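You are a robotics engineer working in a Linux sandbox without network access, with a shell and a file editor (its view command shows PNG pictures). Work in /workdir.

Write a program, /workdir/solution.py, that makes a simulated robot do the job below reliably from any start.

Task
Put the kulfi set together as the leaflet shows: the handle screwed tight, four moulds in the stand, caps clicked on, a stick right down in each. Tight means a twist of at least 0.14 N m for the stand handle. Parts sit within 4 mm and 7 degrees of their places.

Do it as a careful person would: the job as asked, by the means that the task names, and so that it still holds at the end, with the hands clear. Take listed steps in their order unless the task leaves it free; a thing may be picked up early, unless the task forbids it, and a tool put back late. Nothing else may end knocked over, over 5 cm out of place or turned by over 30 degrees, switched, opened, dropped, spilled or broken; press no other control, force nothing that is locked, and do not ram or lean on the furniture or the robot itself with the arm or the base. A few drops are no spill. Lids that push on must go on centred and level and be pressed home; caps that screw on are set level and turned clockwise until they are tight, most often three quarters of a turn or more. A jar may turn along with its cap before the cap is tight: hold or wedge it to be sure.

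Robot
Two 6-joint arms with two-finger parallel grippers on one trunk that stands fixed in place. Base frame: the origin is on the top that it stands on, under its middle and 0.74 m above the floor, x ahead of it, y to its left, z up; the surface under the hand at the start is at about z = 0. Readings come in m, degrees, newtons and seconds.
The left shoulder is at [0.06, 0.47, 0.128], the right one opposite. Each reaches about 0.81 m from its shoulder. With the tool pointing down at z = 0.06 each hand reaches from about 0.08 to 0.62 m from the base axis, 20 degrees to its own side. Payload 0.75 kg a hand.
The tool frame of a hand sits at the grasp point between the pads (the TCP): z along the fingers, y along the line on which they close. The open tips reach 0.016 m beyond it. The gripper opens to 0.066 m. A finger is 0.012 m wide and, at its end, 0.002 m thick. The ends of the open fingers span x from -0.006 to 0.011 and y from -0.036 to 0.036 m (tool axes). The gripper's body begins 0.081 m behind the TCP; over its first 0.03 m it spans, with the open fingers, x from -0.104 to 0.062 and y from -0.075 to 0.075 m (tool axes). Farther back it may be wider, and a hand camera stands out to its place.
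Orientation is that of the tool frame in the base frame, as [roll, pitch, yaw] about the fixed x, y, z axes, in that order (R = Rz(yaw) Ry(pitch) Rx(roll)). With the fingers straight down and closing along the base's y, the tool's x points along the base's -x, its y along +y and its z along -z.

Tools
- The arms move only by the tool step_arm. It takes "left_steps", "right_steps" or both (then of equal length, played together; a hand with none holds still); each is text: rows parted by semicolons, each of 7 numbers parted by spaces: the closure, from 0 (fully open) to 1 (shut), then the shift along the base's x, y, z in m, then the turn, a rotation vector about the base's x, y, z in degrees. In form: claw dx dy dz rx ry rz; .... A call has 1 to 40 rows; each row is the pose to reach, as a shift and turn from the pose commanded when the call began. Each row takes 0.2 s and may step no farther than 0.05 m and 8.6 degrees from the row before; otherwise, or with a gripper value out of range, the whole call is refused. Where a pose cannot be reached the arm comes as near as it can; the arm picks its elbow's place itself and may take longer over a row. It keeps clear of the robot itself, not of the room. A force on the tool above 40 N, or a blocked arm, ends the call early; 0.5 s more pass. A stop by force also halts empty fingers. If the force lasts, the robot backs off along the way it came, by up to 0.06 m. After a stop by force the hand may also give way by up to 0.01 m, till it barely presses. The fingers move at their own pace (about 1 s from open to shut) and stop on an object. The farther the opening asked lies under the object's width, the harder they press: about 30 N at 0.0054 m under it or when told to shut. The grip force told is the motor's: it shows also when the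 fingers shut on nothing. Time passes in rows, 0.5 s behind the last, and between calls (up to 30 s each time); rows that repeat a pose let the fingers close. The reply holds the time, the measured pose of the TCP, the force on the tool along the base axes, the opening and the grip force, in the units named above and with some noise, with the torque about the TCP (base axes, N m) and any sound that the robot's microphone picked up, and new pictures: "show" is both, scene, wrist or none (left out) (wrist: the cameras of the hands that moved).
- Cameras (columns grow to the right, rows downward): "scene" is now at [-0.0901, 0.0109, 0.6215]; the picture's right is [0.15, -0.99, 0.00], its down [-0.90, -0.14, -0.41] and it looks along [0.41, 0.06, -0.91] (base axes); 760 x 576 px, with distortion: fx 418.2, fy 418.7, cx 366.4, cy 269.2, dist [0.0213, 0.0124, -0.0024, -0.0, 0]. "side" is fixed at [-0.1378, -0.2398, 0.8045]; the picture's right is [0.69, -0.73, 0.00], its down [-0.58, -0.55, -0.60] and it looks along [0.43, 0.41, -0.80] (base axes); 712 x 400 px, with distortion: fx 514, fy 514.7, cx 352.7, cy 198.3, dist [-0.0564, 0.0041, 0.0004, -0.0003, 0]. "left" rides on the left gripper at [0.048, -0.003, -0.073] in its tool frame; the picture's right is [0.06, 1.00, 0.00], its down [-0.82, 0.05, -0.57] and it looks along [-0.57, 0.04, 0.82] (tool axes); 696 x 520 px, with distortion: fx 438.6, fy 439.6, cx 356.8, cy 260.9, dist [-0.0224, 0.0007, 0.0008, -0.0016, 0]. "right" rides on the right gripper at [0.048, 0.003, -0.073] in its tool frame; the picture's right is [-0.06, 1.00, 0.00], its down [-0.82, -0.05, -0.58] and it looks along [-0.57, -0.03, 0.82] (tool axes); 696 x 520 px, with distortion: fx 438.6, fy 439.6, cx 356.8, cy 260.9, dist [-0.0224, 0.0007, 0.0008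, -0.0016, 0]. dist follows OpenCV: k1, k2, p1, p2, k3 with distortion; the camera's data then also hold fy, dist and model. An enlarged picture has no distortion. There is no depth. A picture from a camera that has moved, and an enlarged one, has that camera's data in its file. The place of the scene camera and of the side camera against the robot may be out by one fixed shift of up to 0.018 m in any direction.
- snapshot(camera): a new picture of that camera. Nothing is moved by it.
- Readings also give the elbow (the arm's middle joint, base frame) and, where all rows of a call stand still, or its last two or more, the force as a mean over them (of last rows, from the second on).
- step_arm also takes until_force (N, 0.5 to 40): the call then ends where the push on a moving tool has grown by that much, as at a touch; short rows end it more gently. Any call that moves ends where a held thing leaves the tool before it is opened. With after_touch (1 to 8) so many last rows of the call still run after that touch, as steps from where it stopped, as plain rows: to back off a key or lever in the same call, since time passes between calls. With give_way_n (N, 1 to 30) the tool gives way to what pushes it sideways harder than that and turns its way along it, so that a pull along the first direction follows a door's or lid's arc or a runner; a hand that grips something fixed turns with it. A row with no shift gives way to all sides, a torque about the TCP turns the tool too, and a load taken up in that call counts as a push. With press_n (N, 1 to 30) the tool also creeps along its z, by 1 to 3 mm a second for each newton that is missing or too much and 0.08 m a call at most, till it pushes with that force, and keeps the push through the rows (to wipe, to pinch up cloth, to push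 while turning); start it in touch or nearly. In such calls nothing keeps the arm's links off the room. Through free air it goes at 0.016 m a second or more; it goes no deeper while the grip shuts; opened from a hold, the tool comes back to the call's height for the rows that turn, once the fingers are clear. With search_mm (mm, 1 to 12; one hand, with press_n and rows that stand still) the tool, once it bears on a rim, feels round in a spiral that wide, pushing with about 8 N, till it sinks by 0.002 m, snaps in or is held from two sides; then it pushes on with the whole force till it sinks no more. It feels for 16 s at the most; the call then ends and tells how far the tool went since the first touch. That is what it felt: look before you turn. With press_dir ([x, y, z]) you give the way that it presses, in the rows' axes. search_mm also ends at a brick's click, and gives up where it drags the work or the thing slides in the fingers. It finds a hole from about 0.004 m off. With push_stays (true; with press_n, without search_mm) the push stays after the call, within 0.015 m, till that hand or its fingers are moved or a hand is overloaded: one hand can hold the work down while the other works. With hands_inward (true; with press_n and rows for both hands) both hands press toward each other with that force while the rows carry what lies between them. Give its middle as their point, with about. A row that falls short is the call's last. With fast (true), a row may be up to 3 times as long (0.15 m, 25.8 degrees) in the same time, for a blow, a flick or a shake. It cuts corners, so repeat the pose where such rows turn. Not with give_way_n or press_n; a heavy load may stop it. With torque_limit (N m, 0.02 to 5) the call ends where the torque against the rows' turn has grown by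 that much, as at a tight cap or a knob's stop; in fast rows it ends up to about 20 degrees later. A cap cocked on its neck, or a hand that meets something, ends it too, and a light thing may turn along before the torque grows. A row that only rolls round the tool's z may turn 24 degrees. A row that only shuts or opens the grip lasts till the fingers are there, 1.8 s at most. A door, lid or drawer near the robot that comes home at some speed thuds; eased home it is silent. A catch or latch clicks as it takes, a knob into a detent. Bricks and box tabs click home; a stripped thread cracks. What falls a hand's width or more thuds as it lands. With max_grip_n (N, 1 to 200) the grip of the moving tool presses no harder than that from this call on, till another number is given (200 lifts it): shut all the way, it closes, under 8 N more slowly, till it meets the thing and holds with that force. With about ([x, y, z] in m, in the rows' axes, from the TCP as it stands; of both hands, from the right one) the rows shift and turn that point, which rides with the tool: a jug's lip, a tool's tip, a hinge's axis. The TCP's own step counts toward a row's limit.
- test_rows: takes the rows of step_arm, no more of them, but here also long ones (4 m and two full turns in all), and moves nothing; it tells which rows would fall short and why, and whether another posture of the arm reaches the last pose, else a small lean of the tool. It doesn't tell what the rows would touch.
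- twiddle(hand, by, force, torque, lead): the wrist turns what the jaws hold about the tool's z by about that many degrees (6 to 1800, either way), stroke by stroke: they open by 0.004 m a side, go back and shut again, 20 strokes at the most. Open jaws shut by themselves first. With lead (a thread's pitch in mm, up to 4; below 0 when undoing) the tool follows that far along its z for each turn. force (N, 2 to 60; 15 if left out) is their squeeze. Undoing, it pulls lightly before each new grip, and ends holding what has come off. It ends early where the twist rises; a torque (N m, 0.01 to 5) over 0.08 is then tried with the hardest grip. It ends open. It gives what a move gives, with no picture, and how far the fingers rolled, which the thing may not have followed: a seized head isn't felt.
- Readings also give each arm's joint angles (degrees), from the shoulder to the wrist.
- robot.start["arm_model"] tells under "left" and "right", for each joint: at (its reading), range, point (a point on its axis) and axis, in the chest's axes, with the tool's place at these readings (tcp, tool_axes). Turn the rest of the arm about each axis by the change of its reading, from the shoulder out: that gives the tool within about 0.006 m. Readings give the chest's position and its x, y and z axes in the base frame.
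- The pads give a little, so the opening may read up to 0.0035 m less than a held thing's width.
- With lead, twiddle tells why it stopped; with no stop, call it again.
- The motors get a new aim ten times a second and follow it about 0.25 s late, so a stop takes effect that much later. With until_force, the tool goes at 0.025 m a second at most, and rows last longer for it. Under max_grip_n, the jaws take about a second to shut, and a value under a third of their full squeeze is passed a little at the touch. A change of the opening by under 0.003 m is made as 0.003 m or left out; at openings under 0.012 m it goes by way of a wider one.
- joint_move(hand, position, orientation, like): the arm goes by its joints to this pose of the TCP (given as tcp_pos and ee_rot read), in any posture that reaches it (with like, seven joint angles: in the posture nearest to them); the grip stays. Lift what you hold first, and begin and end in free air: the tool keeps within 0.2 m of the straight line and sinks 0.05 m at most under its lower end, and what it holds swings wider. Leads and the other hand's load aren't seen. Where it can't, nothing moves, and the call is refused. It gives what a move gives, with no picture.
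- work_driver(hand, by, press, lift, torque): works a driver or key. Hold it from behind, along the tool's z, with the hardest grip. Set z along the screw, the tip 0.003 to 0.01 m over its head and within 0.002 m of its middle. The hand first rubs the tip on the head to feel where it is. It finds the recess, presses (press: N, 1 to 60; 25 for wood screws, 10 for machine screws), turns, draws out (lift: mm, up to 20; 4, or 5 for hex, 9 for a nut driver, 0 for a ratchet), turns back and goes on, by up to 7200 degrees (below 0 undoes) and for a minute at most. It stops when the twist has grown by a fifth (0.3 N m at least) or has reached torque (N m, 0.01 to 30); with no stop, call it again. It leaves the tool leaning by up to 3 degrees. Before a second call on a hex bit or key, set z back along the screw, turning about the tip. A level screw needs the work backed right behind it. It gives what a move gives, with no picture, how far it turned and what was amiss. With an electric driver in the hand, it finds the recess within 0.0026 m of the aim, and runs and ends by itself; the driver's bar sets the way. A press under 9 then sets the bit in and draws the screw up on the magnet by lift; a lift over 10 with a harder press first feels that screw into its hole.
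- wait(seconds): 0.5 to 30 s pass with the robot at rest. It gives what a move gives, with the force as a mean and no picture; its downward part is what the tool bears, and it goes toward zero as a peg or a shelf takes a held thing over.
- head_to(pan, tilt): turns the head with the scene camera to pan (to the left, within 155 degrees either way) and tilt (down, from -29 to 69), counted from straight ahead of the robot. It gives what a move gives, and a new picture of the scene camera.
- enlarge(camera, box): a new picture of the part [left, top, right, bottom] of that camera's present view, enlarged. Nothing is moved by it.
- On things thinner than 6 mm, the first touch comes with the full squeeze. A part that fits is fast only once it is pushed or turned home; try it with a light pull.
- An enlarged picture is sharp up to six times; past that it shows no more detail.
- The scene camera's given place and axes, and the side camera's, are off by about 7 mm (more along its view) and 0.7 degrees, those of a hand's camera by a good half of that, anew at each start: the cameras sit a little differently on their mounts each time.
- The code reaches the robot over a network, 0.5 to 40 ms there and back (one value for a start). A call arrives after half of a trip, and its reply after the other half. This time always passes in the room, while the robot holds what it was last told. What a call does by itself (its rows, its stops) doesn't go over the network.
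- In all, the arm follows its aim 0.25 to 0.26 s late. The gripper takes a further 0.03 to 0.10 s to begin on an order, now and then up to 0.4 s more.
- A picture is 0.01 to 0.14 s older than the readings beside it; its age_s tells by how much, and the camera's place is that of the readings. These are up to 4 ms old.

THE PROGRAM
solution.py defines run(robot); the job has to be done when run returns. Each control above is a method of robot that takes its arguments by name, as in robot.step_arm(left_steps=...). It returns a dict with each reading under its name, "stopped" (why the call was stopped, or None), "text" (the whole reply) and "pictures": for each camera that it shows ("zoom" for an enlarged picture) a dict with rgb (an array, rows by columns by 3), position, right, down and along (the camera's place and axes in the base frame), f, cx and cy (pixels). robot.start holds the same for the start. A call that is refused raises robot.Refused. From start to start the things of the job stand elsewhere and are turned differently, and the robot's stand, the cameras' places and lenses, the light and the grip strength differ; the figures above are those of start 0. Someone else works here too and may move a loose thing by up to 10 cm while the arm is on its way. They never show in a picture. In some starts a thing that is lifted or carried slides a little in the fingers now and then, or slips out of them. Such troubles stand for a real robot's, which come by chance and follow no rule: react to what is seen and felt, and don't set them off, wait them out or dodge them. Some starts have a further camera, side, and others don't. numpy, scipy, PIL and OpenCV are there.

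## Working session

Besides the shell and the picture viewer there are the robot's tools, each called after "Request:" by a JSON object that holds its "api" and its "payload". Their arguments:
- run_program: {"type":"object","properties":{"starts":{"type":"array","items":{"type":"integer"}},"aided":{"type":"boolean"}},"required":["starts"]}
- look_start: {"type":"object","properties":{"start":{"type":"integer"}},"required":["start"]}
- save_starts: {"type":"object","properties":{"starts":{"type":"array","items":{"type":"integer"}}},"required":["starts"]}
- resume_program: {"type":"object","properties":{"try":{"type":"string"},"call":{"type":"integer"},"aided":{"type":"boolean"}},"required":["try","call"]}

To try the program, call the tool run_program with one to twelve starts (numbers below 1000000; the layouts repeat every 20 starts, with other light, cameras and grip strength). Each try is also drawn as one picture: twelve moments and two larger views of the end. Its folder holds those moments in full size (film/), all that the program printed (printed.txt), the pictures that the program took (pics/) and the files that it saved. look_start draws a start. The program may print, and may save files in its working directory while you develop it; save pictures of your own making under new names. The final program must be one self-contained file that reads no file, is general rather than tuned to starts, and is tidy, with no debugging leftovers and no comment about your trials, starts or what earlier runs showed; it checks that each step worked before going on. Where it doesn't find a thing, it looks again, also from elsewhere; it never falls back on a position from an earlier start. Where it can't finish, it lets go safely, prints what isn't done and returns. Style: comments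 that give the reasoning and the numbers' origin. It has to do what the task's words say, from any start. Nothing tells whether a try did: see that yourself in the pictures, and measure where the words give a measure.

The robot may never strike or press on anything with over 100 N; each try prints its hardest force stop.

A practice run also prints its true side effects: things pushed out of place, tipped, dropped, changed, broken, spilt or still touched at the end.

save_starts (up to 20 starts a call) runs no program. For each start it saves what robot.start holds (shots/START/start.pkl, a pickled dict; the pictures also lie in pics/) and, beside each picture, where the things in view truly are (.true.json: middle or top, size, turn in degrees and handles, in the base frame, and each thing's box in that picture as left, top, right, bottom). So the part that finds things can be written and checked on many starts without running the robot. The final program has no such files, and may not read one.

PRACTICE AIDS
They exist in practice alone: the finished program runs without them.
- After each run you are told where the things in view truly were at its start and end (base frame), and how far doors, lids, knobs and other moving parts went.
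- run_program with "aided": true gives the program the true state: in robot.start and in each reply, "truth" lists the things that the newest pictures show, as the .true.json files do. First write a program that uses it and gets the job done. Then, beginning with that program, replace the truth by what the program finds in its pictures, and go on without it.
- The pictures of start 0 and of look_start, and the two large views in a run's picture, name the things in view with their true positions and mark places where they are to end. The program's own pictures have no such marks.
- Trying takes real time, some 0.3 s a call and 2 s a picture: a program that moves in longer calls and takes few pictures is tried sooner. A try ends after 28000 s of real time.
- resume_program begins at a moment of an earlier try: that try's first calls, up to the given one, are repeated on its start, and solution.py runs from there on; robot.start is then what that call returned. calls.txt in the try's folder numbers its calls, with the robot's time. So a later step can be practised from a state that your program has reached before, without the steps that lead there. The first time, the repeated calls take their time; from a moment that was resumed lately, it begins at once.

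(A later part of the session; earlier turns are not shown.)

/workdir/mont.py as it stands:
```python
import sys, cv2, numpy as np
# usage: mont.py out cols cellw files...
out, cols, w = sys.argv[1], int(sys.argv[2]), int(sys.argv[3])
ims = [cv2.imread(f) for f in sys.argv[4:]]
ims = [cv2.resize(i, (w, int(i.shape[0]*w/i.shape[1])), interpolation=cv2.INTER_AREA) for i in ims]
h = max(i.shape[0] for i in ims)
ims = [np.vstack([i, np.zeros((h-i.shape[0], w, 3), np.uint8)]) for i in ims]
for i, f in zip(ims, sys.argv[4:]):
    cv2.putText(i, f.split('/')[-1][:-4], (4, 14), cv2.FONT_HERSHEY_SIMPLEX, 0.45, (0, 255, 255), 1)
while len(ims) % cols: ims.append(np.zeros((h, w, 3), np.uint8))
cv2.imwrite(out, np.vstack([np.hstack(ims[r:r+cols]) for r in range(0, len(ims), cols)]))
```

Request:
{"api": "run_program", "payload": {"starts": [410,411,412,413,414,415,416,417,418,419]}}

```text
start 410: the program ran to its end; ended at 1294 s after 814 calls; force stops 0; side effects: none; picture: runs/042_start410/film.png
truly, at the start (base frame, m): kulfi stand middle [0.308, 0.046, 0.032], turned -87.0 degrees; kulfi mould middle [0.246, 0.325, 0.03], turned -90.0 degrees; kulfi stick middle [0.215, -0.23, 0.072], turned -90.0 degrees; kulfi mould middle [0.246, 0.245, 0.03], turned -90.0 degrees; kulfi stick middle [0.259, -0.232, 0.072], turned -90.0 degrees; kulfi mould middle [0.374, 0.325, 0.03], turned -90.0 degrees; kulfi stick middle [0.303, -0.23, 0.072], turned -90.0 degrees; kulfi mould middle [0.374, 0.245, 0.03], turned -90.0 degrees; kulfi stick middle [0.35, -0.23, 0.072], turned -90.0 degrees; mould cap middle [0.217, -0.095, 0.015], turned -90.0 degrees; mould cap middle [0.279, -0.15, 0.015], turned -90.0 degrees; mould cap middle [0.341, -0.095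, 0.015], turned -90.0 degrees; mould cap middle [0.403, -0.15, 0.015], turned -90.0 degrees; stand handle middle [0.408, -0.23, 0.065], turned -90.0 degrees; cap tray middle [0.31, -0.165, 0.018], turned -90.0 degrees; kulfi leaflet middle [0.573, -0.112, 0.133], turned -90.0 degrees
truly, at the end (base frame, m): kulfi stand middle [0.301, 0.049, 0.032], turned -93.0 degrees; kulfi mould middle [0.339, 0.084, 0.048], turned 158.0 degrees; kulfi stick middle [0.263, 0.015, 0.076], turned 48.0 degrees; kulfi mould middle [0.263, 0.015, 0.048], turned -114.0 degrees; kulfi stick middle [0.266, 0.087, 0.076], turned -40.0 degrees; kulfi mould middle [0.266, 0.087, 0.048], turned -102.0 degrees; kulfi stick middle [0.339, 0.084, 0.076], turned -152.0 degrees; kulfi mould middle [0.337, 0.012, 0.048], turned 27.0 degrees; kulfi stick middle [0.336, 0.011, 0.076], turned -78.0 degrees; mould cap middle [0.339, 0.084, 0.093], turned -162.0 degrees; mould cap middle [0.266, 0.087, 0.093], turned -52.0 degrees; mould cap middle [0.263, 0.015, 0.093], turned 174.0 degrees; mould cap middle [0.337, 0.012, 0.093], turned 34.0 degrees; stand handle middle [0.301, 0.049, 0.115], turned -173.0 degrees; mould tray middle [0.31, 0.285, 0.013], turned -90.0 degrees; cap tray middle [0.309, -0.166, 0.018], turned -90.0 degrees
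Looking again: the mould sits askew.
Looking again: the fingers closed to 0 mm on the stick.
Looking again: no hand can bring a stick to the stand.

start 411: the program ran to its end; ended at 1188 s after 762 calls; force stops 0; side effects: none; picture: runs/042_start411/film.png
truly, at the start (base frame, m): kulfi stand middle [0.36, -0.056, 0.032], turned -90.0 degrees; kulfi mould middle [0.292, 0.217, 0.03], turned -95.0 degrees; kulfi stick middle [0.265, -0.33, 0.072], turned -90.0 degrees; kulfi mould middle [0.285, 0.137, 0.03], turned -95.0 degrees; kulfi stick middle [0.31, -0.332, 0.072], turned -90.0 degrees; kulfi mould middle [0.42, 0.206, 0.03], turned -95.0 degrees; kulfi stick middle [0.353, -0.33, 0.072], turned -90.0 degrees; kulfi mould middle [0.412, 0.126, 0.03], turned -95.0 degrees; kulfi stick middle [0.4, -0.33, 0.072], turned -90.0 degrees; mould cap middle [0.267, -0.195, 0.015], turned -90.0 degrees; mould cap middle [0.329, -0.25, 0.015], turned -90.0 degrees; mould cap middle [0.391, -0.195, 0.015], turned -90.0 degrees; mould cap middle [0.453, -0.25, 0.015], turned -90.0 degrees; stand handle middle [0.458, -0.33, 0.065], turned -90.0 degrees; mould tray middle [0.352, 0.171, 0.013], turned -95.0 degrees; cap tray middle [0.36, -0.265, 0.018], turned -90.0 degrees
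truly, at the end (base frame, m): kulfi stand middle [0.358, -0.058, 0.032], turned -105.0 degrees; kulfi mould middle [0.333, -0.013, 0.048], turned -115.0 degrees; kulfi stick middle [0.402, -0.032, 0.076], turned 57.0 degrees; kulfi mould middle [0.402, -0.032, 0.048], turned 175.0 degrees; kulfi stick middle [0.332, -0.014, 0.076], turned -169.0 degrees; kulfi mould middle [0.383, -0.102, 0.048], turned 105.0 degrees; kulfi stick middle [0.383, -0.103, 0.075], turned -85.0 degrees; kulfi mould middle [0.315, -0.083, 0.048], turned -105.0 degrees; kulfi stick middle [0.314, -0.083, 0.075], turned -171.0 degrees; mould cap middle [0.333, -0.013, 0.093], turned 124.0 degrees; mould cap middle [0.315, -0.083, 0.093], turned -27.0 degrees; mould cap middle [0.383, -0.102, 0.093], turned -118.0 degrees; mould cap middle [0.402, -0.032, 0.093], turned -92.0 degrees; stand handle middle [0.358, -0.058, 0.115], turned 65.0 degrees; roti cloth middle [0.206, 0.681, 0.013], its own corners [[0.13, 0.686, 0.001], [0.206, 0.728, 0.001], [0.332, 0.732, 0.001], [0.219, 0.631, 0.001]], 30% lying open; cap tray middle [0.359, -0.266, 0.018], turned -90.0 degrees
Looking again: the mould lies badly in the fingers.
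Looking again: the cap is not where it was.

start 412: the program ran to its end; ended at 1157 s after 735 calls; force stops 0; side effects: none; picture: runs/042_start412/film.png
truly, at the start (base frame, m): kulfi stand middle [0.353, 0.133, 0.032], turned -87.0 degrees; kulfi mould middle [0.296, 0.375, 0.03], turned -90.0 degrees; kulfi stick middle [0.265, -0.18, 0.072], turned -90.0 degrees; kulfi mould middle [0.296, 0.295, 0.03], turned -90.0 degrees; kulfi stick middle [0.309, -0.182, 0.072], turned -90.0 degrees; kulfi mould middle [0.424, 0.375, 0.03], turned -90.0 degrees; kulfi stick middle [0.353, -0.18, 0.072], turned -90.0 degrees; kulfi mould middle [0.424, 0.295, 0.03], turned -90.0 degrees; kulfi stick middle [0.4, -0.18, 0.072], turned -90.0 degrees; mould cap middle [0.267, -0.045, 0.015], turned -90.0 degrees; mould cap middle [0.329, -0.1, 0.015], turned -90.0 degrees; mould cap middle [0.391, -0.045, 0.015], turned -90.0 degrees; mould cap middle [0.453, -0.1, 0.015], turned -90.0 degrees; stand handle middle [0.458, -0.18, 0.065], turned -90.0 degrees; cap tray middle [0.36, -0.115, 0.018], turned -90.0 degrees; mould tray middle [0.36, 0.335, 0.013], turned -90.0 degrees
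truly, at the end (base frame, m): kulfi stand middle [0.356, 0.137, 0.032], turned -142.0 degrees; kulfi mould middle [0.363, 0.187, 0.048], turned -179.0 degrees; kulfi stick middle [0.305, 0.143, 0.076], turned -23.0 degrees; kulfi mould middle [0.305, 0.143, 0.048], turned -79.0 degrees; kulfi stick middle [0.363, 0.188, 0.076], turned -119.0 degrees; kulfi mould middle [0.349, 0.086, 0.048], turned -62.0 degrees; kulfi stick middle [0.406, 0.131, 0.076], turned 13.0 degrees; kulfi mould middle [0.406, 0.132, 0.048], turned 135.0 degrees; kulfi stick middle [0.349, 0.085, 0.076], turned -82.0 degrees; mould cap middle [0.363, 0.187, 0.093], turned -140.0 degrees; mould cap middle [0.349, 0.086, 0.093], turned 8.0 degrees; mould cap middle [0.305, 0.143, 0.093], turned -32.0 degrees; mould cap middle [0.406, 0.132, 0.093], turned 176.0 degrees; stand handle middle [0.356, 0.137, 0.115], turned 13.0 degrees; mould tray middle [0.36, 0.335, 0.013], turned -90.0 degrees
Looking again: the left arm was stopped: stopped in row 6 (left hand): the held thing left the tool; the commanded pose is now the measured one.

start 413: the program ran to its end; ended at 1230 s after 774 calls; force stops 0; side effects: none; picture: runs/042_start413/film.png
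truly, at the start (base frame, m): kulfi stand middle [0.251, 0.028, 0.032], turned -80.0 degrees; kulfi mould middle [0.184, 0.273, 0.03], turned -84.0 degrees; kulfi stick middle [0.167, -0.29, 0.072], turned -86.0 degrees; kulfi mould middle [0.193, 0.193, 0.03], turned -84.0 degrees; kulfi stick middle [0.211, -0.289, 0.072], turned -86.0 degrees; kulfi mould middle [0.311, 0.287, 0.03], turned -84.0 degrees; kulfi stick middle [0.255, -0.285, 0.072], turned -86.0 degrees; kulfi mould middle [0.32, 0.207, 0.03], turned -84.0 degrees; kulfi stick middle [0.301, -0.282, 0.072], turned -87.0 degrees; mould cap middle [0.16, -0.156, 0.015], turned -86.0 degrees; mould cap middle [0.226, -0.207, 0.015], turned -86.0 degrees; mould cap middle [0.284, -0.148, 0.015], turned -86.0 degrees; mould cap middle [0.349, -0.199, 0.015], turned -86.0 degrees; stand handle middle [0.359, -0.279, 0.065], turned -86.0 degrees; kulfi leaflet middle [0.518, -0.113, 0.133], turned -91.0 degrees; cap tray middle [0.258, -0.22, 0.018], turned -86.0 degrees
truly, at the end (base frame, m): kulfi stand middle [0.244, 0.037, 0.032], turned -121.0 degrees; kulfi mould middle [0.232, 0.086, 0.048], turned 149.0 degrees; kulfi stick middle [0.232, 0.086, 0.076], turned -114.0 degrees; kulfi mould middle [0.195, 0.024, 0.048], turned -130.0 degrees; kulfi stick middle [0.293, 0.049, 0.076], turned -104.0 degrees; kulfi mould middle [0.294, 0.049, 0.048], turned 136.0 degrees; kulfi stick middle [0.195, 0.023, 0.076], turned -102.0 degrees; kulfi mould middle [0.256, -0.013, 0.048], turned 53.0 degrees; kulfi stick middle [0.256, -0.013, 0.076], turned -70.0 degrees; mould cap middle [0.294, 0.049, 0.093], turned -98.0 degrees; mould cap middle [0.195, 0.024, 0.093], turned -15.0 degrees; mould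 cap middle [0.256, -0.013, 0.093], turned -117.0 degrees; mould cap middle [0.232, 0.086, 0.093], turned 134.0 degrees; stand handle middle [0.244, 0.037, 0.115], turned -136.0 degrees; roti cloth middle [0.106, 0.731, 0.013], its own corners [[0.03, 0.736, 0.001], [0.106, 0.778, 0.001], [0.232, 0.782, 0.001], [0.119, 0.68, 0.001]], 30% lying open; cap tray middle [0.257, -0.221, 0.018], turned -87.0 degrees

start 414: the program ran to its end; ended at 1199 s after 776 calls; force stops 0; side effects: none; picture: runs/042_start414/film.png
truly, at the start (base frame, m): kulfi stand middle [0.316, 0.169, 0.032], turned -89.0 degrees; kulfi mould middle [0.246, 0.425, 0.03], turned -90.0 degrees; kulfi stick middle [0.215, -0.13, 0.072], turned -90.0 degrees; kulfi mould middle [0.246, 0.345, 0.03], turned -90.0 degrees; kulfi stick middle [0.26, -0.132, 0.072], turned -90.0 degrees; kulfi mould middle [0.374, 0.425, 0.03], turned -90.0 degrees; kulfi stick middle [0.303, -0.13, 0.072], turned -90.0 degrees; kulfi mould middle [0.374, 0.345, 0.03], turned -90.0 degrees; kulfi stick middle [0.35, -0.13, 0.072], turned -90.0 degrees; mould cap middle [0.217, 0.005, 0.015], turned -90.0 degrees; mould cap middle [0.279, -0.05, 0.015], turned -90.0 degrees; mould cap middle [0.341, 0.005, 0.015], turned -90.0 degrees; mould cap middle [0.403, -0.05, 0.015], turned -90.0 degrees; stand handle middle [0.408, -0.13, 0.065], turned -90.0 degrees; cap tray middle [0.31, -0.065, 0.018], turned -90.0 degrees; kulfi leaflet middle [0.558, 0.054, 0.133], turned -90.0 degrees
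truly, at the end (base frame, m): kulfi stand middle [0.31, 0.169, 0.032], turned -120.0 degrees; kulfi mould middle [0.359, 0.181, 0.048], turned 158.0 degrees; kulfi stick middle [0.261, 0.156, 0.075], turned 29.0 degrees; kulfi mould middle [0.296, 0.217, 0.048], turned 160.0 degrees; kulfi stick middle [0.296, 0.218, 0.075], turned -148.0 degrees; kulfi mould middle [0.262, 0.157, 0.048], turned -83.0 degrees; kulfi stick middle [0.359, 0.182, 0.075], turned -98.0 degrees; kulfi mould middle [0.323, 0.119, 0.048], turned -51.0 degrees; kulfi stick middle [0.323, 0.12, 0.076], turned -93.0 degrees; mould cap middle [0.359, 0.181, 0.093], turned -94.0 degrees; mould cap middle [0.296, 0.217, 0.093], turned -148.0 degrees; mould cap middle [0.262, 0.157, 0.093], turned 25.0 degrees; mould cap middle [0.323, 0.119, 0.093], turned 9.0 degrees; stand handle middle [0.31, 0.169, 0.115], turned -64.0 degrees; mould tray middle [0.31, 0.385, 0.013], turned -90.0 degrees
Looking again: the stand is not where it was.
Looking again: the stand is not where it was.
Looking again: the stick sits askew.

start 415: the program ran to its end; ended at 1180 s after 739 calls; force stops 0; side effects: none; picture: runs/042_start415/film.png
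truly, at the start (base frame, m): kulfi stand middle [0.3, 0.064, 0.032], turned -77.0 degrees; kulfi mould middle [0.246, 0.325, 0.03], turned -90.0 degrees; kulfi stick middle [0.215, -0.23, 0.072], turned -90.0 degrees; kulfi mould middle [0.246, 0.245, 0.03], turned -90.0 degrees; kulfi stick middle [0.26, -0.232, 0.072], turned -90.0 degrees; kulfi mould middle [0.374, 0.325, 0.03], turned -90.0 degrees; kulfi stick middle [0.303, -0.23, 0.072], turned -90.0 degrees; kulfi mould middle [0.374, 0.245, 0.03], turned -90.0 degrees; kulfi stick middle [0.35, -0.23, 0.072], turned -90.0 degrees; mould cap middle [0.217, -0.095, 0.015], turned -90.0 degrees; mould cap middle [0.279, -0.15, 0.015], turned -90.0 degrees; mould cap middle [0.341, -0.095, 0.015], turned -90.0 degrees; mould cap middle [0.403, -0.15, 0.015], turned -90.0 degrees; stand handle middle [0.408, -0.23, 0.065], turned -90.0 degrees; cap tray middle [0.31, -0.165, 0.018], turned -90.0 degrees; mould tray middle [0.31, 0.285, 0.013], turned -90.0 degrees
truly, at the end (base frame, m): kulfi stand middle [0.302, 0.065, 0.032], turned -98.0 degrees; kulfi mould middle [0.343, 0.095, 0.048], turned 162.0 degrees; kulfi stick middle [0.343, 0.095, 0.076], turned -114.0 degrees; kulfi mould middle [0.271, 0.106, 0.048], turned -99.0 degrees; kulfi stick middle [0.271, 0.105, 0.076], turned -171.0 degrees; kulfi mould middle [0.261, 0.034, 0.048], turned -107.0 degrees; kulfi stick middle [0.261, 0.034, 0.076], turned -99.0 degrees; kulfi mould middle [0.332, 0.025, 0.048], turned -6.0 degrees; kulfi stick middle [0.332, 0.024, 0.076], turned -82.0 degrees; mould cap middle [0.343, 0.095, 0.093], turned -168.0 degrees; mould cap middle [0.261, 0.034, 0.093], turned -8.0 degrees; mould cap middle [0.271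, 0.106, 0.093], turned -69.0 degrees; mould cap middle [0.332, 0.025, 0.093], turned 41.0 degrees; stand handle middle [0.302, 0.065, 0.115], turned -97.0 degrees; mould tray middle [0.31, 0.285, 0.013], turned -90.0 degrees; roti cloth middle [0.156, 0.781, 0.013], its own corners [[0.08, 0.786, 0.001], [0.156, 0.828, 0.001], [0.282, 0.832, 0.001], [0.169, 0.731, 0.001]], 30% lying open

start 416: the program ran to its end; ended at 1115 s after 734 calls; force stops 0; side effects: none; picture: runs/042_start416/film.png
truly, at the start (base frame, m): kulfi stand middle [0.366, 0.19, 0.032], turned -93.0 degrees; kulfi mould middle [0.296, 0.425, 0.03], turned -90.0 degrees; kulfi stick middle [0.265, -0.13, 0.072], turned -90.0 degrees; kulfi mould middle [0.296, 0.345, 0.03], turned -90.0 degrees; kulfi stick middle [0.31, -0.132, 0.072], turned -90.0 degrees; kulfi mould middle [0.424, 0.425, 0.03], turned -90.0 degrees; kulfi stick middle [0.353, -0.13, 0.072], turned -90.0 degrees; kulfi mould middle [0.424, 0.345, 0.03], turned -90.0 degrees; kulfi stick middle [0.4, -0.13, 0.072], turned -90.0 degrees; mould cap middle [0.267, 0.005, 0.015], turned -90.0 degrees; mould cap middle [0.329, -0.05, 0.015], turned -90.0 degrees; mould cap middle [0.391, 0.005, 0.015], turned -90.0 degrees; mould cap middle [0.453, -0.05, 0.015], turned -90.0 degrees; stand handle middle [0.458, -0.13, 0.065], turned -90.0 degrees; cap tray middle [0.36, -0.065, 0.018], turned -90.0 degrees; mould tray middle [0.36, 0.385, 0.013], turned -90.0 degrees
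truly, at the end (base frame, m): kulfi stand middle [0.365, 0.195, 0.032], turned -121.0 degrees; kulfi mould middle [0.316, 0.183, 0.048], turned -78.0 degrees; kulfi stick middle [0.315, 0.183, 0.075], turned 17.0 degrees; kulfi mould middle [0.415, 0.207, 0.048], turned 158.0 degrees; kulfi stick middle [0.353, 0.245, 0.076], turned -145.0 degrees; kulfi mould middle [0.353, 0.244, 0.048], turned 178.0 degrees; kulfi stick middle [0.378, 0.145, 0.076], turned -10.0 degrees; kulfi mould middle [0.378, 0.145, 0.048], turned -49.0 degrees; kulfi stick middle [0.414, 0.208, 0.076], turned -160.0 degrees; mould cap middle [0.316, 0.183, 0.093], turned 62.0 degrees; mould cap middle [0.353, 0.244, 0.093], turned -152.0 degrees; mould cap middle [0.415, 0.207, 0.093], turned -146.0 degrees; mould cap middle [0.378, 0.145, 0.093], turned -9.0 degrees; stand handle middle [0.365, 0.195, 0.115], turned -172.0 degrees; mould tray middle [0.36, 0.385, 0.013], turned -90.0 degrees
Looking again: the left arm was stopped: stopped in row 5 (left hand): the held thing left the tool; the commanded pose is now the measured one.
Looking again: the stick sits askew.

start 417: the program ran to its end; ended at 1217 s after 766 calls; force stops 0; side effects: none; picture: runs/042_start417/film.png
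truly, at the start (base frame, m): kulfi stand middle [0.366, 0.089, 0.032], turned -94.0 degrees; kulfi mould middle [0.296, 0.325, 0.03], turned -90.0 degrees; kulfi stick middle [0.27, -0.234, 0.072], turned -86.0 degrees; kulfi mould middle [0.296, 0.245, 0.03], turned -90.0 degrees; kulfi stick middle [0.314, -0.233, 0.072], turned -86.0 degrees; kulfi mould middle [0.424, 0.325, 0.03], turned -90.0 degrees; kulfi stick middle [0.358, -0.228, 0.072], turned -86.0 degrees; kulfi mould middle [0.424, 0.245, 0.03], turned -90.0 degrees; kulfi stick middle [0.405, -0.226, 0.072], turned -86.0 degrees; mould cap middle [0.263, -0.099, 0.015], turned -86.0 degrees; mould cap middle [0.329, -0.15, 0.015], turned -86.0 degrees; mould cap middle [0.387, -0.091, 0.015], turned -86.0 degrees; mould cap middle [0.452, -0.142, 0.015], turned -86.0 degrees; stand handle middle [0.462, -0.222, 0.065], turned -86.0 degrees; mould tray middle [0.36, 0.285, 0.013], turned -90.0 degrees; cap tray middle [0.36, -0.163, 0.018], turned -86.0 degrees
truly, at the end (base frame, m): kulfi stand middle [0.362, 0.09, 0.032], turned -116.0 degrees; kulfi mould middle [0.314, 0.073, 0.048], turned -97.0 degrees; kulfi stick middle [0.345, 0.138, 0.076], turned -92.0 degrees; kulfi mould middle [0.345, 0.138, 0.048], turned 164.0 degrees; kulfi stick middle [0.411, 0.107, 0.076], turned 32.0 degrees; kulfi mould middle [0.41, 0.107, 0.048], turned 142.0 degrees; kulfi stick middle [0.314, 0.072, 0.076], turned -149.0 degrees; kulfi mould middle [0.378, 0.042, 0.048], turned 26.0 degrees; kulfi stick middle [0.378, 0.042, 0.076], turned -85.0 degrees; mould cap middle [0.314, 0.073, 0.093], turned 169.0 degrees; mould cap middle [0.378, 0.042, 0.093], turned 39.0 degrees; mould cap middle [0.345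, 0.138, 0.093], turned -162.0 degrees; mould cap middle [0.41, 0.107, 0.093], turned -161.0 degrees; stand handle middle [0.362, 0.09, 0.115], turned -3.0 degrees; roti cloth middle [0.206, 0.781, 0.013], its own corners [[0.13, 0.786, 0.001], [0.206, 0.828, 0.001], [0.332, 0.832, 0.001], [0.219, 0.73, 0.001]], 30% lying open; mould tray middle [0.36, 0.285, 0.013], turned -90.0 degrees
Looking again: the mould sits askew.

start 418: the program ran to its end; ended at 1198 s after 762 calls; force stops 0; side effects: none; picture: runs/042_start418/film.png
truly, at the start (base frame, m): kulfi stand middle [0.351, 0.016, 0.032], turned -95.0 degrees; kulfi mould middle [0.296, 0.275, 0.03], turned -90.0 degrees; kulfi stick middle [0.265, -0.28, 0.072], turned -90.0 degrees; kulfi mould middle [0.296, 0.195, 0.03], turned -90.0 degrees; kulfi stick middle [0.31, -0.282, 0.072], turned -90.0 degrees; kulfi mould middle [0.424, 0.275, 0.03], turned -90.0 degrees; kulfi stick middle [0.353, -0.28, 0.072], turned -90.0 degrees; kulfi mould middle [0.424, 0.195, 0.03], turned -90.0 degrees; kulfi stick middle [0.4, -0.28, 0.072], turned -90.0 degrees; mould cap middle [0.267, -0.145, 0.015], turned -90.0 degrees; mould cap middle [0.329, -0.2, 0.015], turned -90.0 degrees; mould cap middle [0.391, -0.145, 0.015], turned -90.0 degrees; mould cap middle [0.453, -0.2, 0.015], turned -90.0 degrees; stand handle middle [0.458, -0.28, 0.065], turned -90.0 degrees; cap tray middle [0.36, -0.215, 0.018], turned -90.0 degrees; mould tray middle [0.36, 0.235, 0.013], turned -90.0 degrees
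truly, at the end (base frame, m): kulfi stand middle [0.318, 0.046, 0.032], turned -106.0 degrees; kulfi mould middle [0.293, 0.091, 0.048], turned -98.0 degrees; kulfi stick middle [0.362, 0.072, 0.076], turned -87.0 degrees; kulfi mould middle [0.274, 0.021, 0.048], turned -111.0 degrees; kulfi stick middle [0.293, 0.091, 0.076], turned -149.0 degrees; kulfi mould middle [0.362, 0.072, 0.048], turned -167.0 degrees; kulfi stick middle [0.274, 0.021, 0.076], turned -160.0 degrees; kulfi mould middle [0.343, 0.002, 0.048], turned 4.0 degrees; kulfi stick middle [0.343, 0.002, 0.076], turned -75.0 degrees; mould cap middle [0.362, 0.072, 0.093], turned -147.0 degrees; mould cap middle [0.274, 0.021, 0.093], turned -5.0 degrees; mould cap middle [0.293, 0.091, 0.093], turned -138.0 degrees; mould cap middle [0.343, 0.002, 0.093], turned 44.0 degrees; stand handle middle [0.318, 0.046, 0.115], turned 131.0 degrees; roti cloth middle [0.206, 0.731, 0.013], its own corners [[0.13, 0.736, 0.001], [0.206, 0.778, 0.001], [0.332, 0.782, 0.001], [0.219, 0.681, 0.001]], 30% lying open; cap tray middle [0.36, -0.215, 0.018], turned -90.0 degrees

start 419: the program ran to its end; ended at 1176 s after 754 calls; force stops 0; side effects: none; picture: runs/042_start419/film.png
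truly, at the start (base frame, m): kulfi stand middle [0.303, 0.073, 0.032], turned -94.0 degrees; kulfi mould middle [0.246, 0.325, 0.03], turned -90.0 degrees; kulfi stick middle [0.215, -0.23, 0.072], turned -90.0 degrees; kulfi mould middle [0.246, 0.245, 0.03], turned -90.0 degrees; kulfi stick middle [0.259, -0.232, 0.072], turned -90.0 degrees; kulfi mould middle [0.374, 0.325, 0.03], turned -90.0 degrees; kulfi stick middle [0.303, -0.23, 0.072], turned -90.0 degrees; kulfi mould middle [0.374, 0.245, 0.03], turned -90.0 degrees; kulfi stick middle [0.35, -0.23, 0.072], turned -90.0 degrees; mould cap middle [0.217, -0.095, 0.015], turned -90.0 degrees; mould cap middle [0.279, -0.15, 0.015], turned -90.0 degrees; mould cap middle [0.341, -0.095, 0.015], turned -90.0 degrees; mould cap middle [0.403, -0.15, 0.015], turned -90.0 degrees; stand handle middle [0.408, -0.23, 0.065], turned -90.0 degrees; cap tray middle [0.31, -0.165, 0.018], turned -90.0 degrees; kulfi leaflet middle [0.569, -0.033, 0.133], turned -91.0 degrees
truly, at the end (base frame, m): kulfi stand middle [0.301, 0.077, 0.032], turned -119.0 degrees; kulfi mould middle [0.35, 0.092, 0.048], turned 159.0 degrees; kulfi stick middle [0.286, 0.127, 0.076], turned -94.0 degrees; kulfi mould middle [0.286, 0.127, 0.048], turned 161.0 degrees; kulfi stick middle [0.35, 0.091, 0.076], turned 34.0 degrees; kulfi mould middle [0.252, 0.063, 0.048], turned -111.0 degrees; kulfi stick middle [0.252, 0.063, 0.076], turned -81.0 degrees; kulfi mould middle [0.315, 0.028, 0.048], turned 13.0 degrees; kulfi stick middle [0.315, 0.028, 0.076], turned -78.0 degrees; mould cap middle [0.286, 0.127, 0.093], turned -145.0 degrees; mould cap middle [0.315, 0.028, 0.093], turned 22.0 degrees; mould cap middle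 [0.35, 0.092, 0.093], turned -148.0 degrees; mould cap middle [0.252, 0.063, 0.093], turned -45.0 degrees; stand handle middle [0.301, 0.077, 0.115], turned 47.0 degrees; mould tray middle [0.31, 0.285, 0.013], turned -90.0 degrees; roti cloth middle [0.156, 0.781, 0.013], its own corners [[0.08, 0.786, 0.001], [0.156, 0.828, 0.001], [0.282, 0.832, 0.001], [0.169, 0.73, 0.001]], 30% lying open
```

```bash
cd /workdir; ls runs/042_start410 runs/042_start410/film; python3 - <<'E'
from PIL import Image
import glob
for s in range(410,420):
    im=Image.open(f'runs/042_start{s}/film.png'); print(s,im.size,end='; ')
E
```

```text
runs/042_start410:
calls.txt
film
film.png
pics
printed.txt
solution.py

runs/042_start410/film:
00_0s.png
01_41s.png
02_86s.png
03_154s.png
04_221s.png
05_315s.png
06_391s.png
07_557s.png
08_769s.png
09_952s.png
10_1119s.png
11_1294s.png
410 (1280, 1000); 411 (1280, 1000); 412 (1280, 1000); 413 (1280, 1000); 414 (1280, 1000); 415 (1280, 1000); 416 (1280, 1000); 417 (1280, 1000); 418 (1280, 1000); 419 (1280, 1000); 
```

View /workdir/runs/042_start410/film.png

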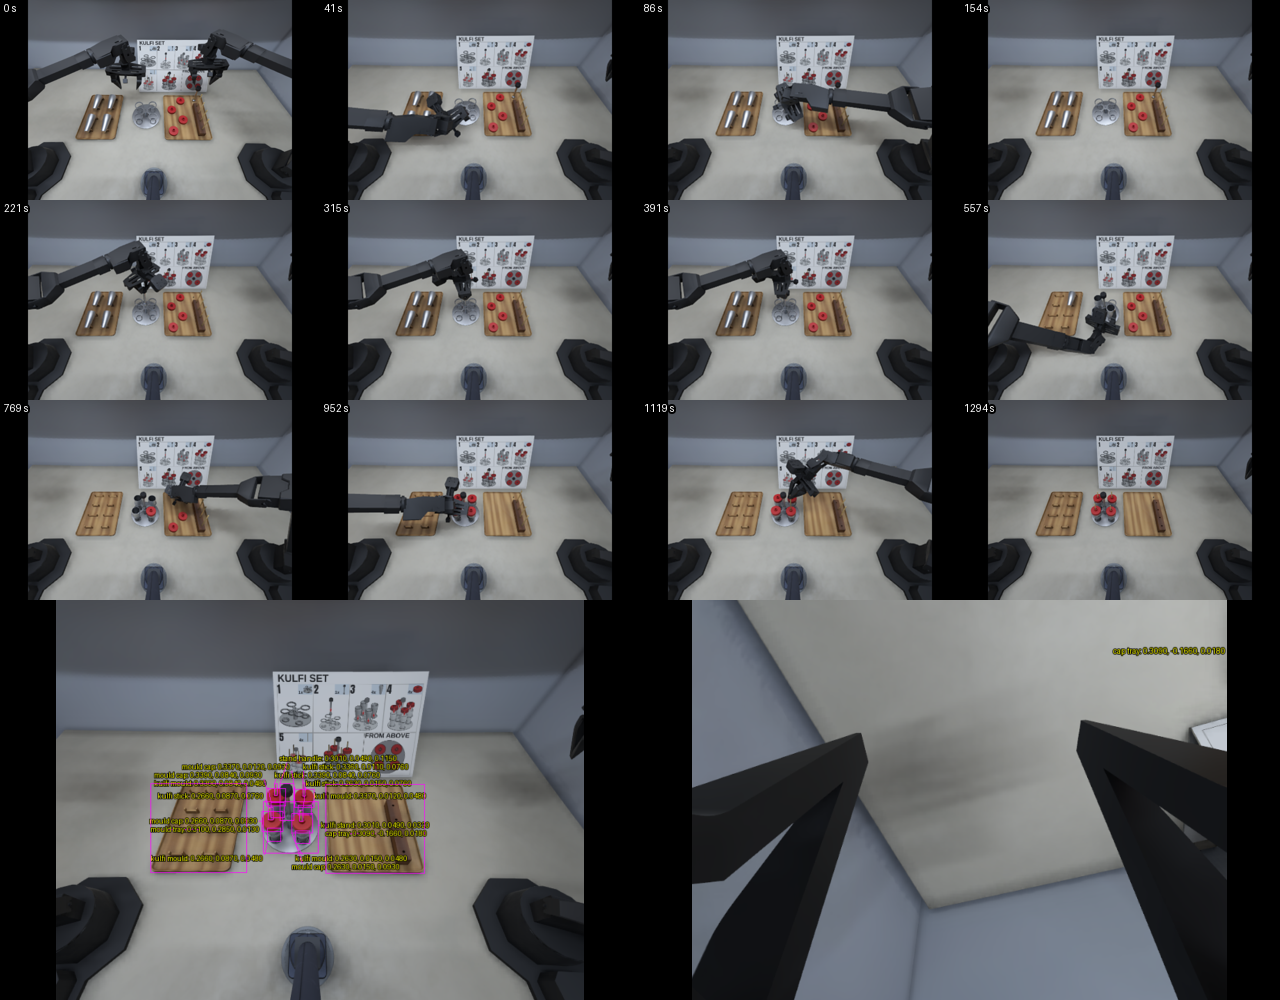

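```bash
cd /workdir && cat > dev/surveys.py <<'E'
import sys,glob,os,re
for run in sys.argv[1:]:
    P=sorted(glob.glob(f'runs/{run}/pics/*.png'),key=lambda p:int(os.path.basename(p).split('_')[0]))
    names=[os.path.basename(p)[:-4] for p in P]
    out=[];i=0
    while i<len(names):
        j=i
        while j<len(names) and names[j].endswith('zoom'): j+=1
        if j-i>=6: out.append(f"{','.join(names[max(0,i-2):i])}|S{names[j-6].split('_')[0]}")
        i=max(j,i+1)
    print(run,' '.join(out)); print(open(f'runs/{run}/printed.txt').read())
E
python3 dev/surveys.py 042_start41{0,1,2,3,4,6,7}
```

```text
042_start410 000_side,007_scene|S009 068_right,071_right|S077 252_left,275_left|S280 333_zoom,344_left|S347 433_zoom,446_right|S449 652_left,655_left|S668 712_right,715_right|S724 791_zoom,808_right|S812 846_zoom,860_left|S863
Looking again: the mould sits askew.
Looking again: the fingers closed to 0 mm on the stick.
Looking again: no hand can bring a stick to the stand.

042_start411 000_side,006_scene|S008 065_right,069_right|S075 226_right,245_right|S249 324_left,335_left|S339 418_zoom,431_left|S436 526_right,539_right|S542 648_left,651_left|S664 786_zoom,805_right|S808
Looking again: the mould lies badly in the fingers.
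Looking again: the cap is not where it was.

042_start412 000_side,007_scene|S009 067_right,070_right|S076 273_left,281_left|S285 386_left,389_left|S397 421_zoom,433_left|S436 620_left,623_left|S635 764_zoom,779_right|S782
Looking again: the left arm was stopped: stopped in row 6 (left hand): the held thing left the tool; the commanded pose is now the measured one.

042_start413 000_side,007_scene|S009 068_right,071_right|S077 259_left,278_left|S283 427_zoom,438_right|S441 657_left,660_left|S674 806_zoom,820_right|S823

042_start414 000_side,006_scene|S008 068_right,071_right|S077 250_left,272_left|S277 387_left,391_left|S397 402_zoom,405_left|S412 421_zoom,434_left|S438 632_left,635_left|S646 805_zoom,820_left|S823
Looking again: the stand is not where it was.
Looking again: the stand is not where it was.
Looking again: the stick sits askew.

042_start416 000_side,006_scene|S008 067_right,071_right|S078 254_left,273_left|S277 379_left,382_left|S391 414_zoom,427_left|S430 618_left,621_left|S632 692_zoom,706_left|S710 764_zoom,778_left|S781
Looking again: the left arm was stopped: stopped in row 5 (left hand): the held thing left the tool; the commanded pose is now the measured one.
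Looking again: the stick sits askew.

042_start417 000_side,007_scene|S009 069_right,072_right|S078 259_left,280_left|S284 343_zoom,358_left|S361 443_zoom,455_right|S458 648_left,651_left|S666 796_zoom,812_right|S815
Looking again: the mould sits askew.
```

```bash
cd /workdir && ls runs/042_start410/pics | grep png | sed -n '95,175p' | tr '\n' ' '; P=runs/042_start410/pics; python3 mont.py m.png 4 480 $P/333_zoom.png $P/344_left.png $(ls $P/*right.png | awk -F/ '{n=substr($NF,1,3)+0; if(n>674 && n<745) print}') $P/724_zoom.png
```

```text
449_zoom.png 450_zoom.png 451_zoom.png 452_zoom.png 453_zoom.png 454_zoom.png 459_right.png 462_right.png 471_right.png 474_right.png 476_right.png 484_right.png 489_right.png 493_right.png 496_right.png 510_right.png 513_right.png 520_right.png 523_right.png 525_right.png 531_right.png 535_right.png 539_right.png 542_right.png 562_left.png 565_left.png 575_left.png 579_left.png 581_left.png 588_left.png 592_left.png 596_left.png 599_left.png 613_left.png 617_left.png 633_left.png 636_left.png 638_left.png 644_left.png 648_left.png 652_left.png 655_left.png 668_zoom.png 669_zoom.png 670_zoom.png 671_zoom.png 672_zoom.png 673_zoom.png 677_right.png 680_right.png 688_right.png 691_right.png 692_zoom.png 708_right.png 712_right.png 715_right.png 724_zoom.png 725_zoom.png 726_zoom.png 727_zoom.png 728_zoom.png 729_zoom.png 734_right.png 738_right.png 742_right.png 745_right.png 751_right.png 754_right.png 755_zoom.png 774_right.png 778_right.png 781_right.png 787_right.png 790_right.png 791_zoom.png 808_right.png 812_zoom.png 813_zoom.png 814_zoom.png 815_zoom.png 816_zoom.png 
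```

View /workdir/m.png

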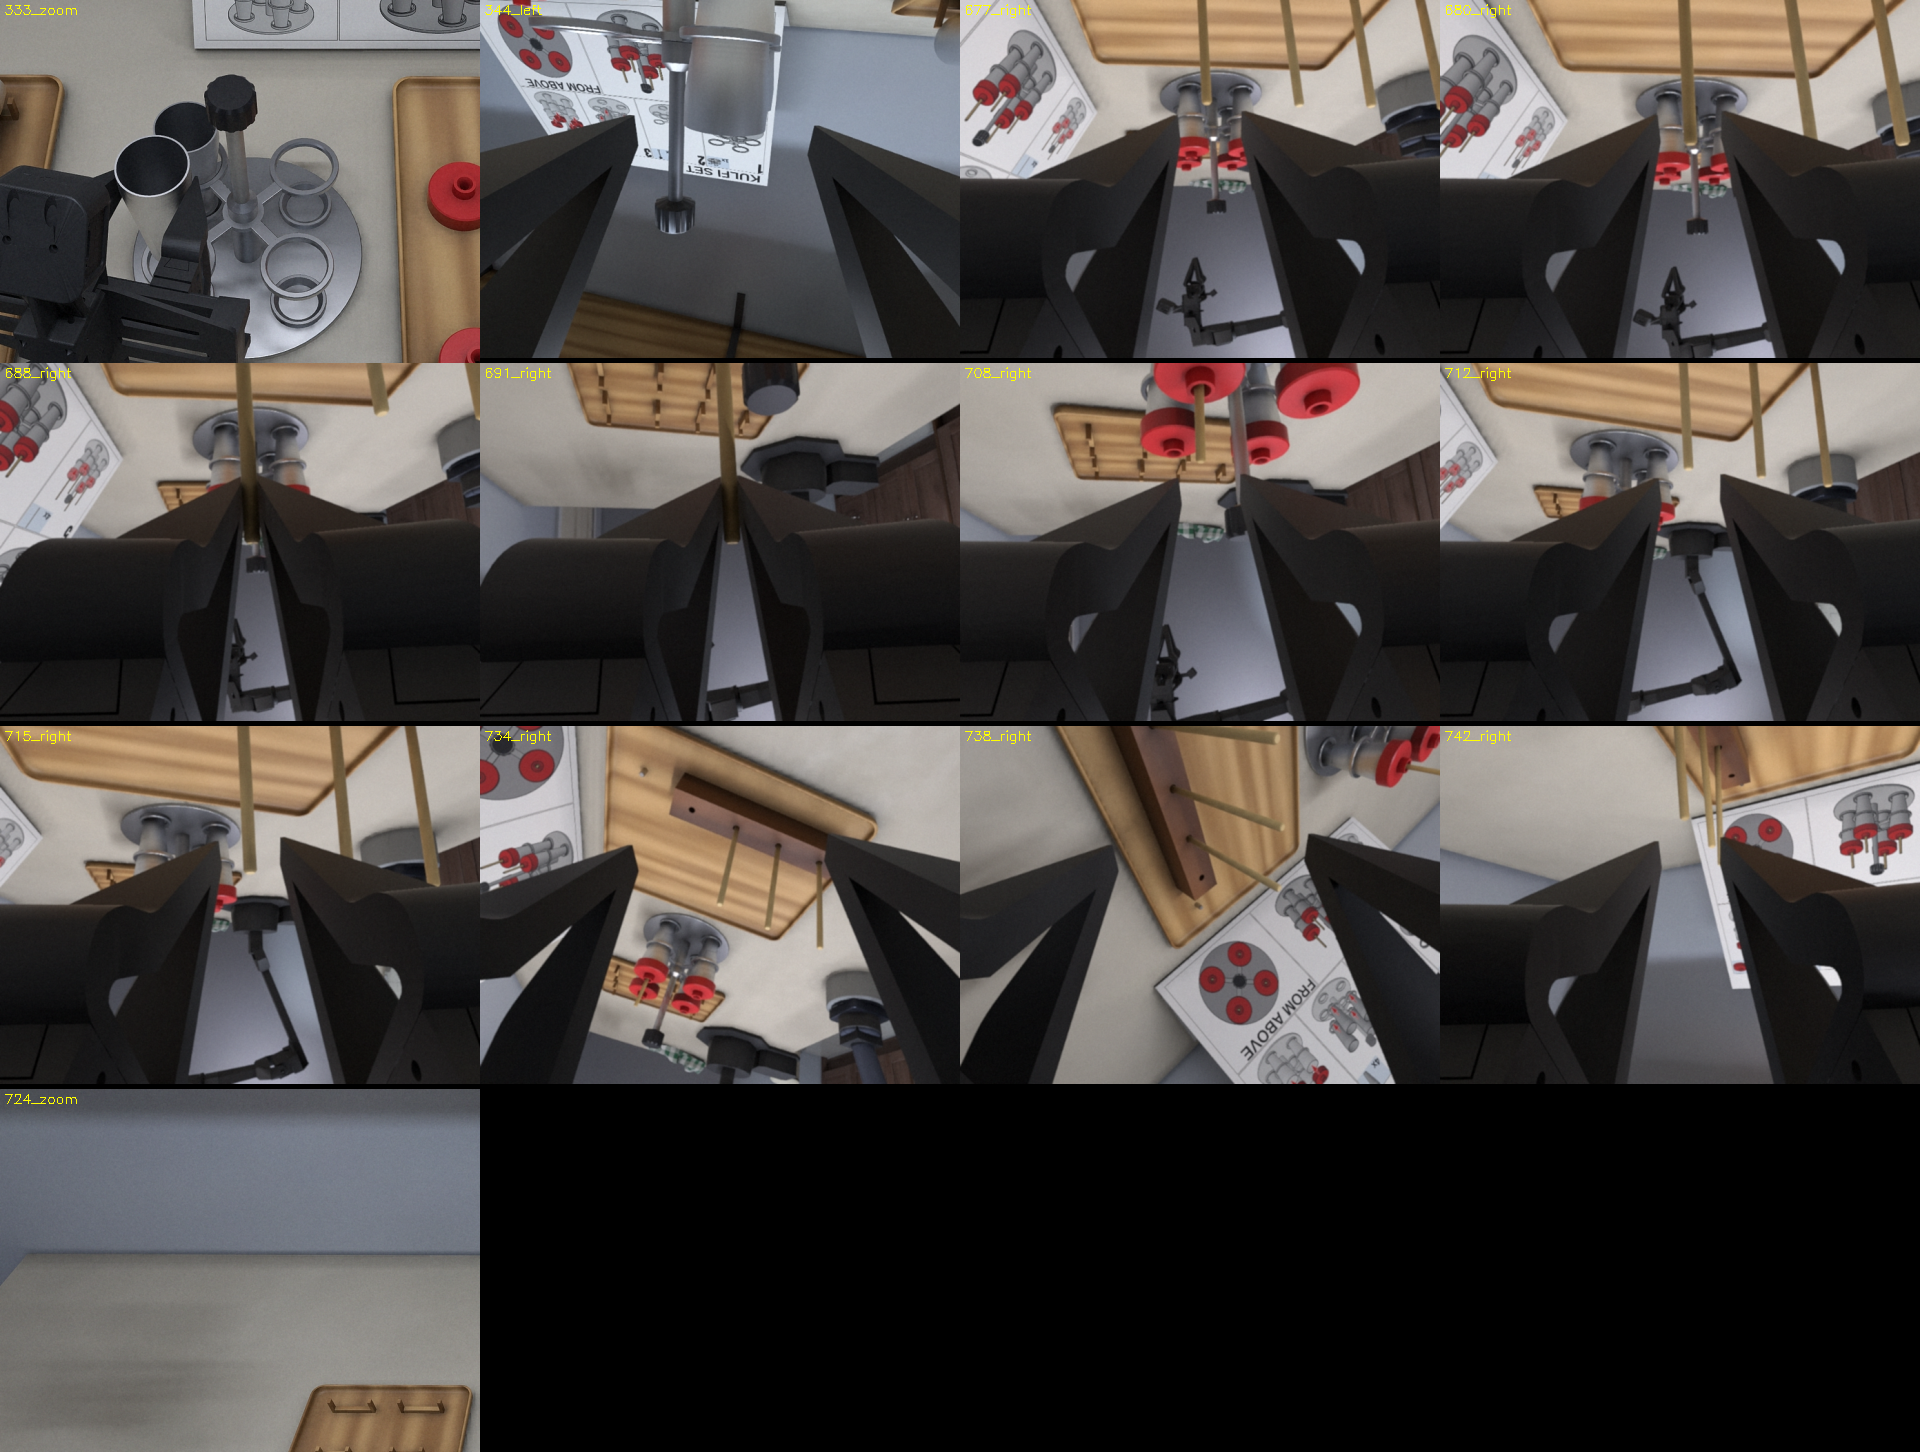

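```bash
cd /workdir && R=runs/042_start; python3 mont.py m.png 5 390 ${R}411/pics/{324_left,335_left,343_zoom,526_right,539_right}.png ${R}412/pics/{386_left,389_left,401_zoom}.png ${R}416/pics/{382_left,395_zoom,706_left}.png ${R}414/pics/{387_left,391_left}.png $(ls ${R}414/pics/39[2-6]_zoom.png) ${R}414/pics/{401_zoom,405_left}.png $(ls ${R}414/pics/4{0[6-9],1[01]}_zoom.png 2>/dev/null) ${R}414/pics/820_left.png ${R}417/pics/358_left.png; ls ${R}414/pics | grep png | sed -n '75,115p' | tr '\n' ' '
```

```text
361_left.png 362_zoom.png 374_left.png 378_left.png 381_left.png 387_left.png 391_left.png 392_zoom.png 397_zoom.png 398_zoom.png 399_zoom.png 400_zoom.png 401_zoom.png 402_zoom.png 405_left.png 406_zoom.png 412_zoom.png 413_zoom.png 414_zoom.png 415_zoom.png 416_zoom.png 417_zoom.png 420_left.png 421_zoom.png 434_left.png 438_zoom.png 439_zoom.png 440_zoom.png 441_zoom.png 442_zoom.png 443_zoom.png 447_left.png 450_left.png 461_left.png 465_left.png 467_left.png 474_left.png 478_left.png 482_left.png 485_left.png 500_left.png 
```

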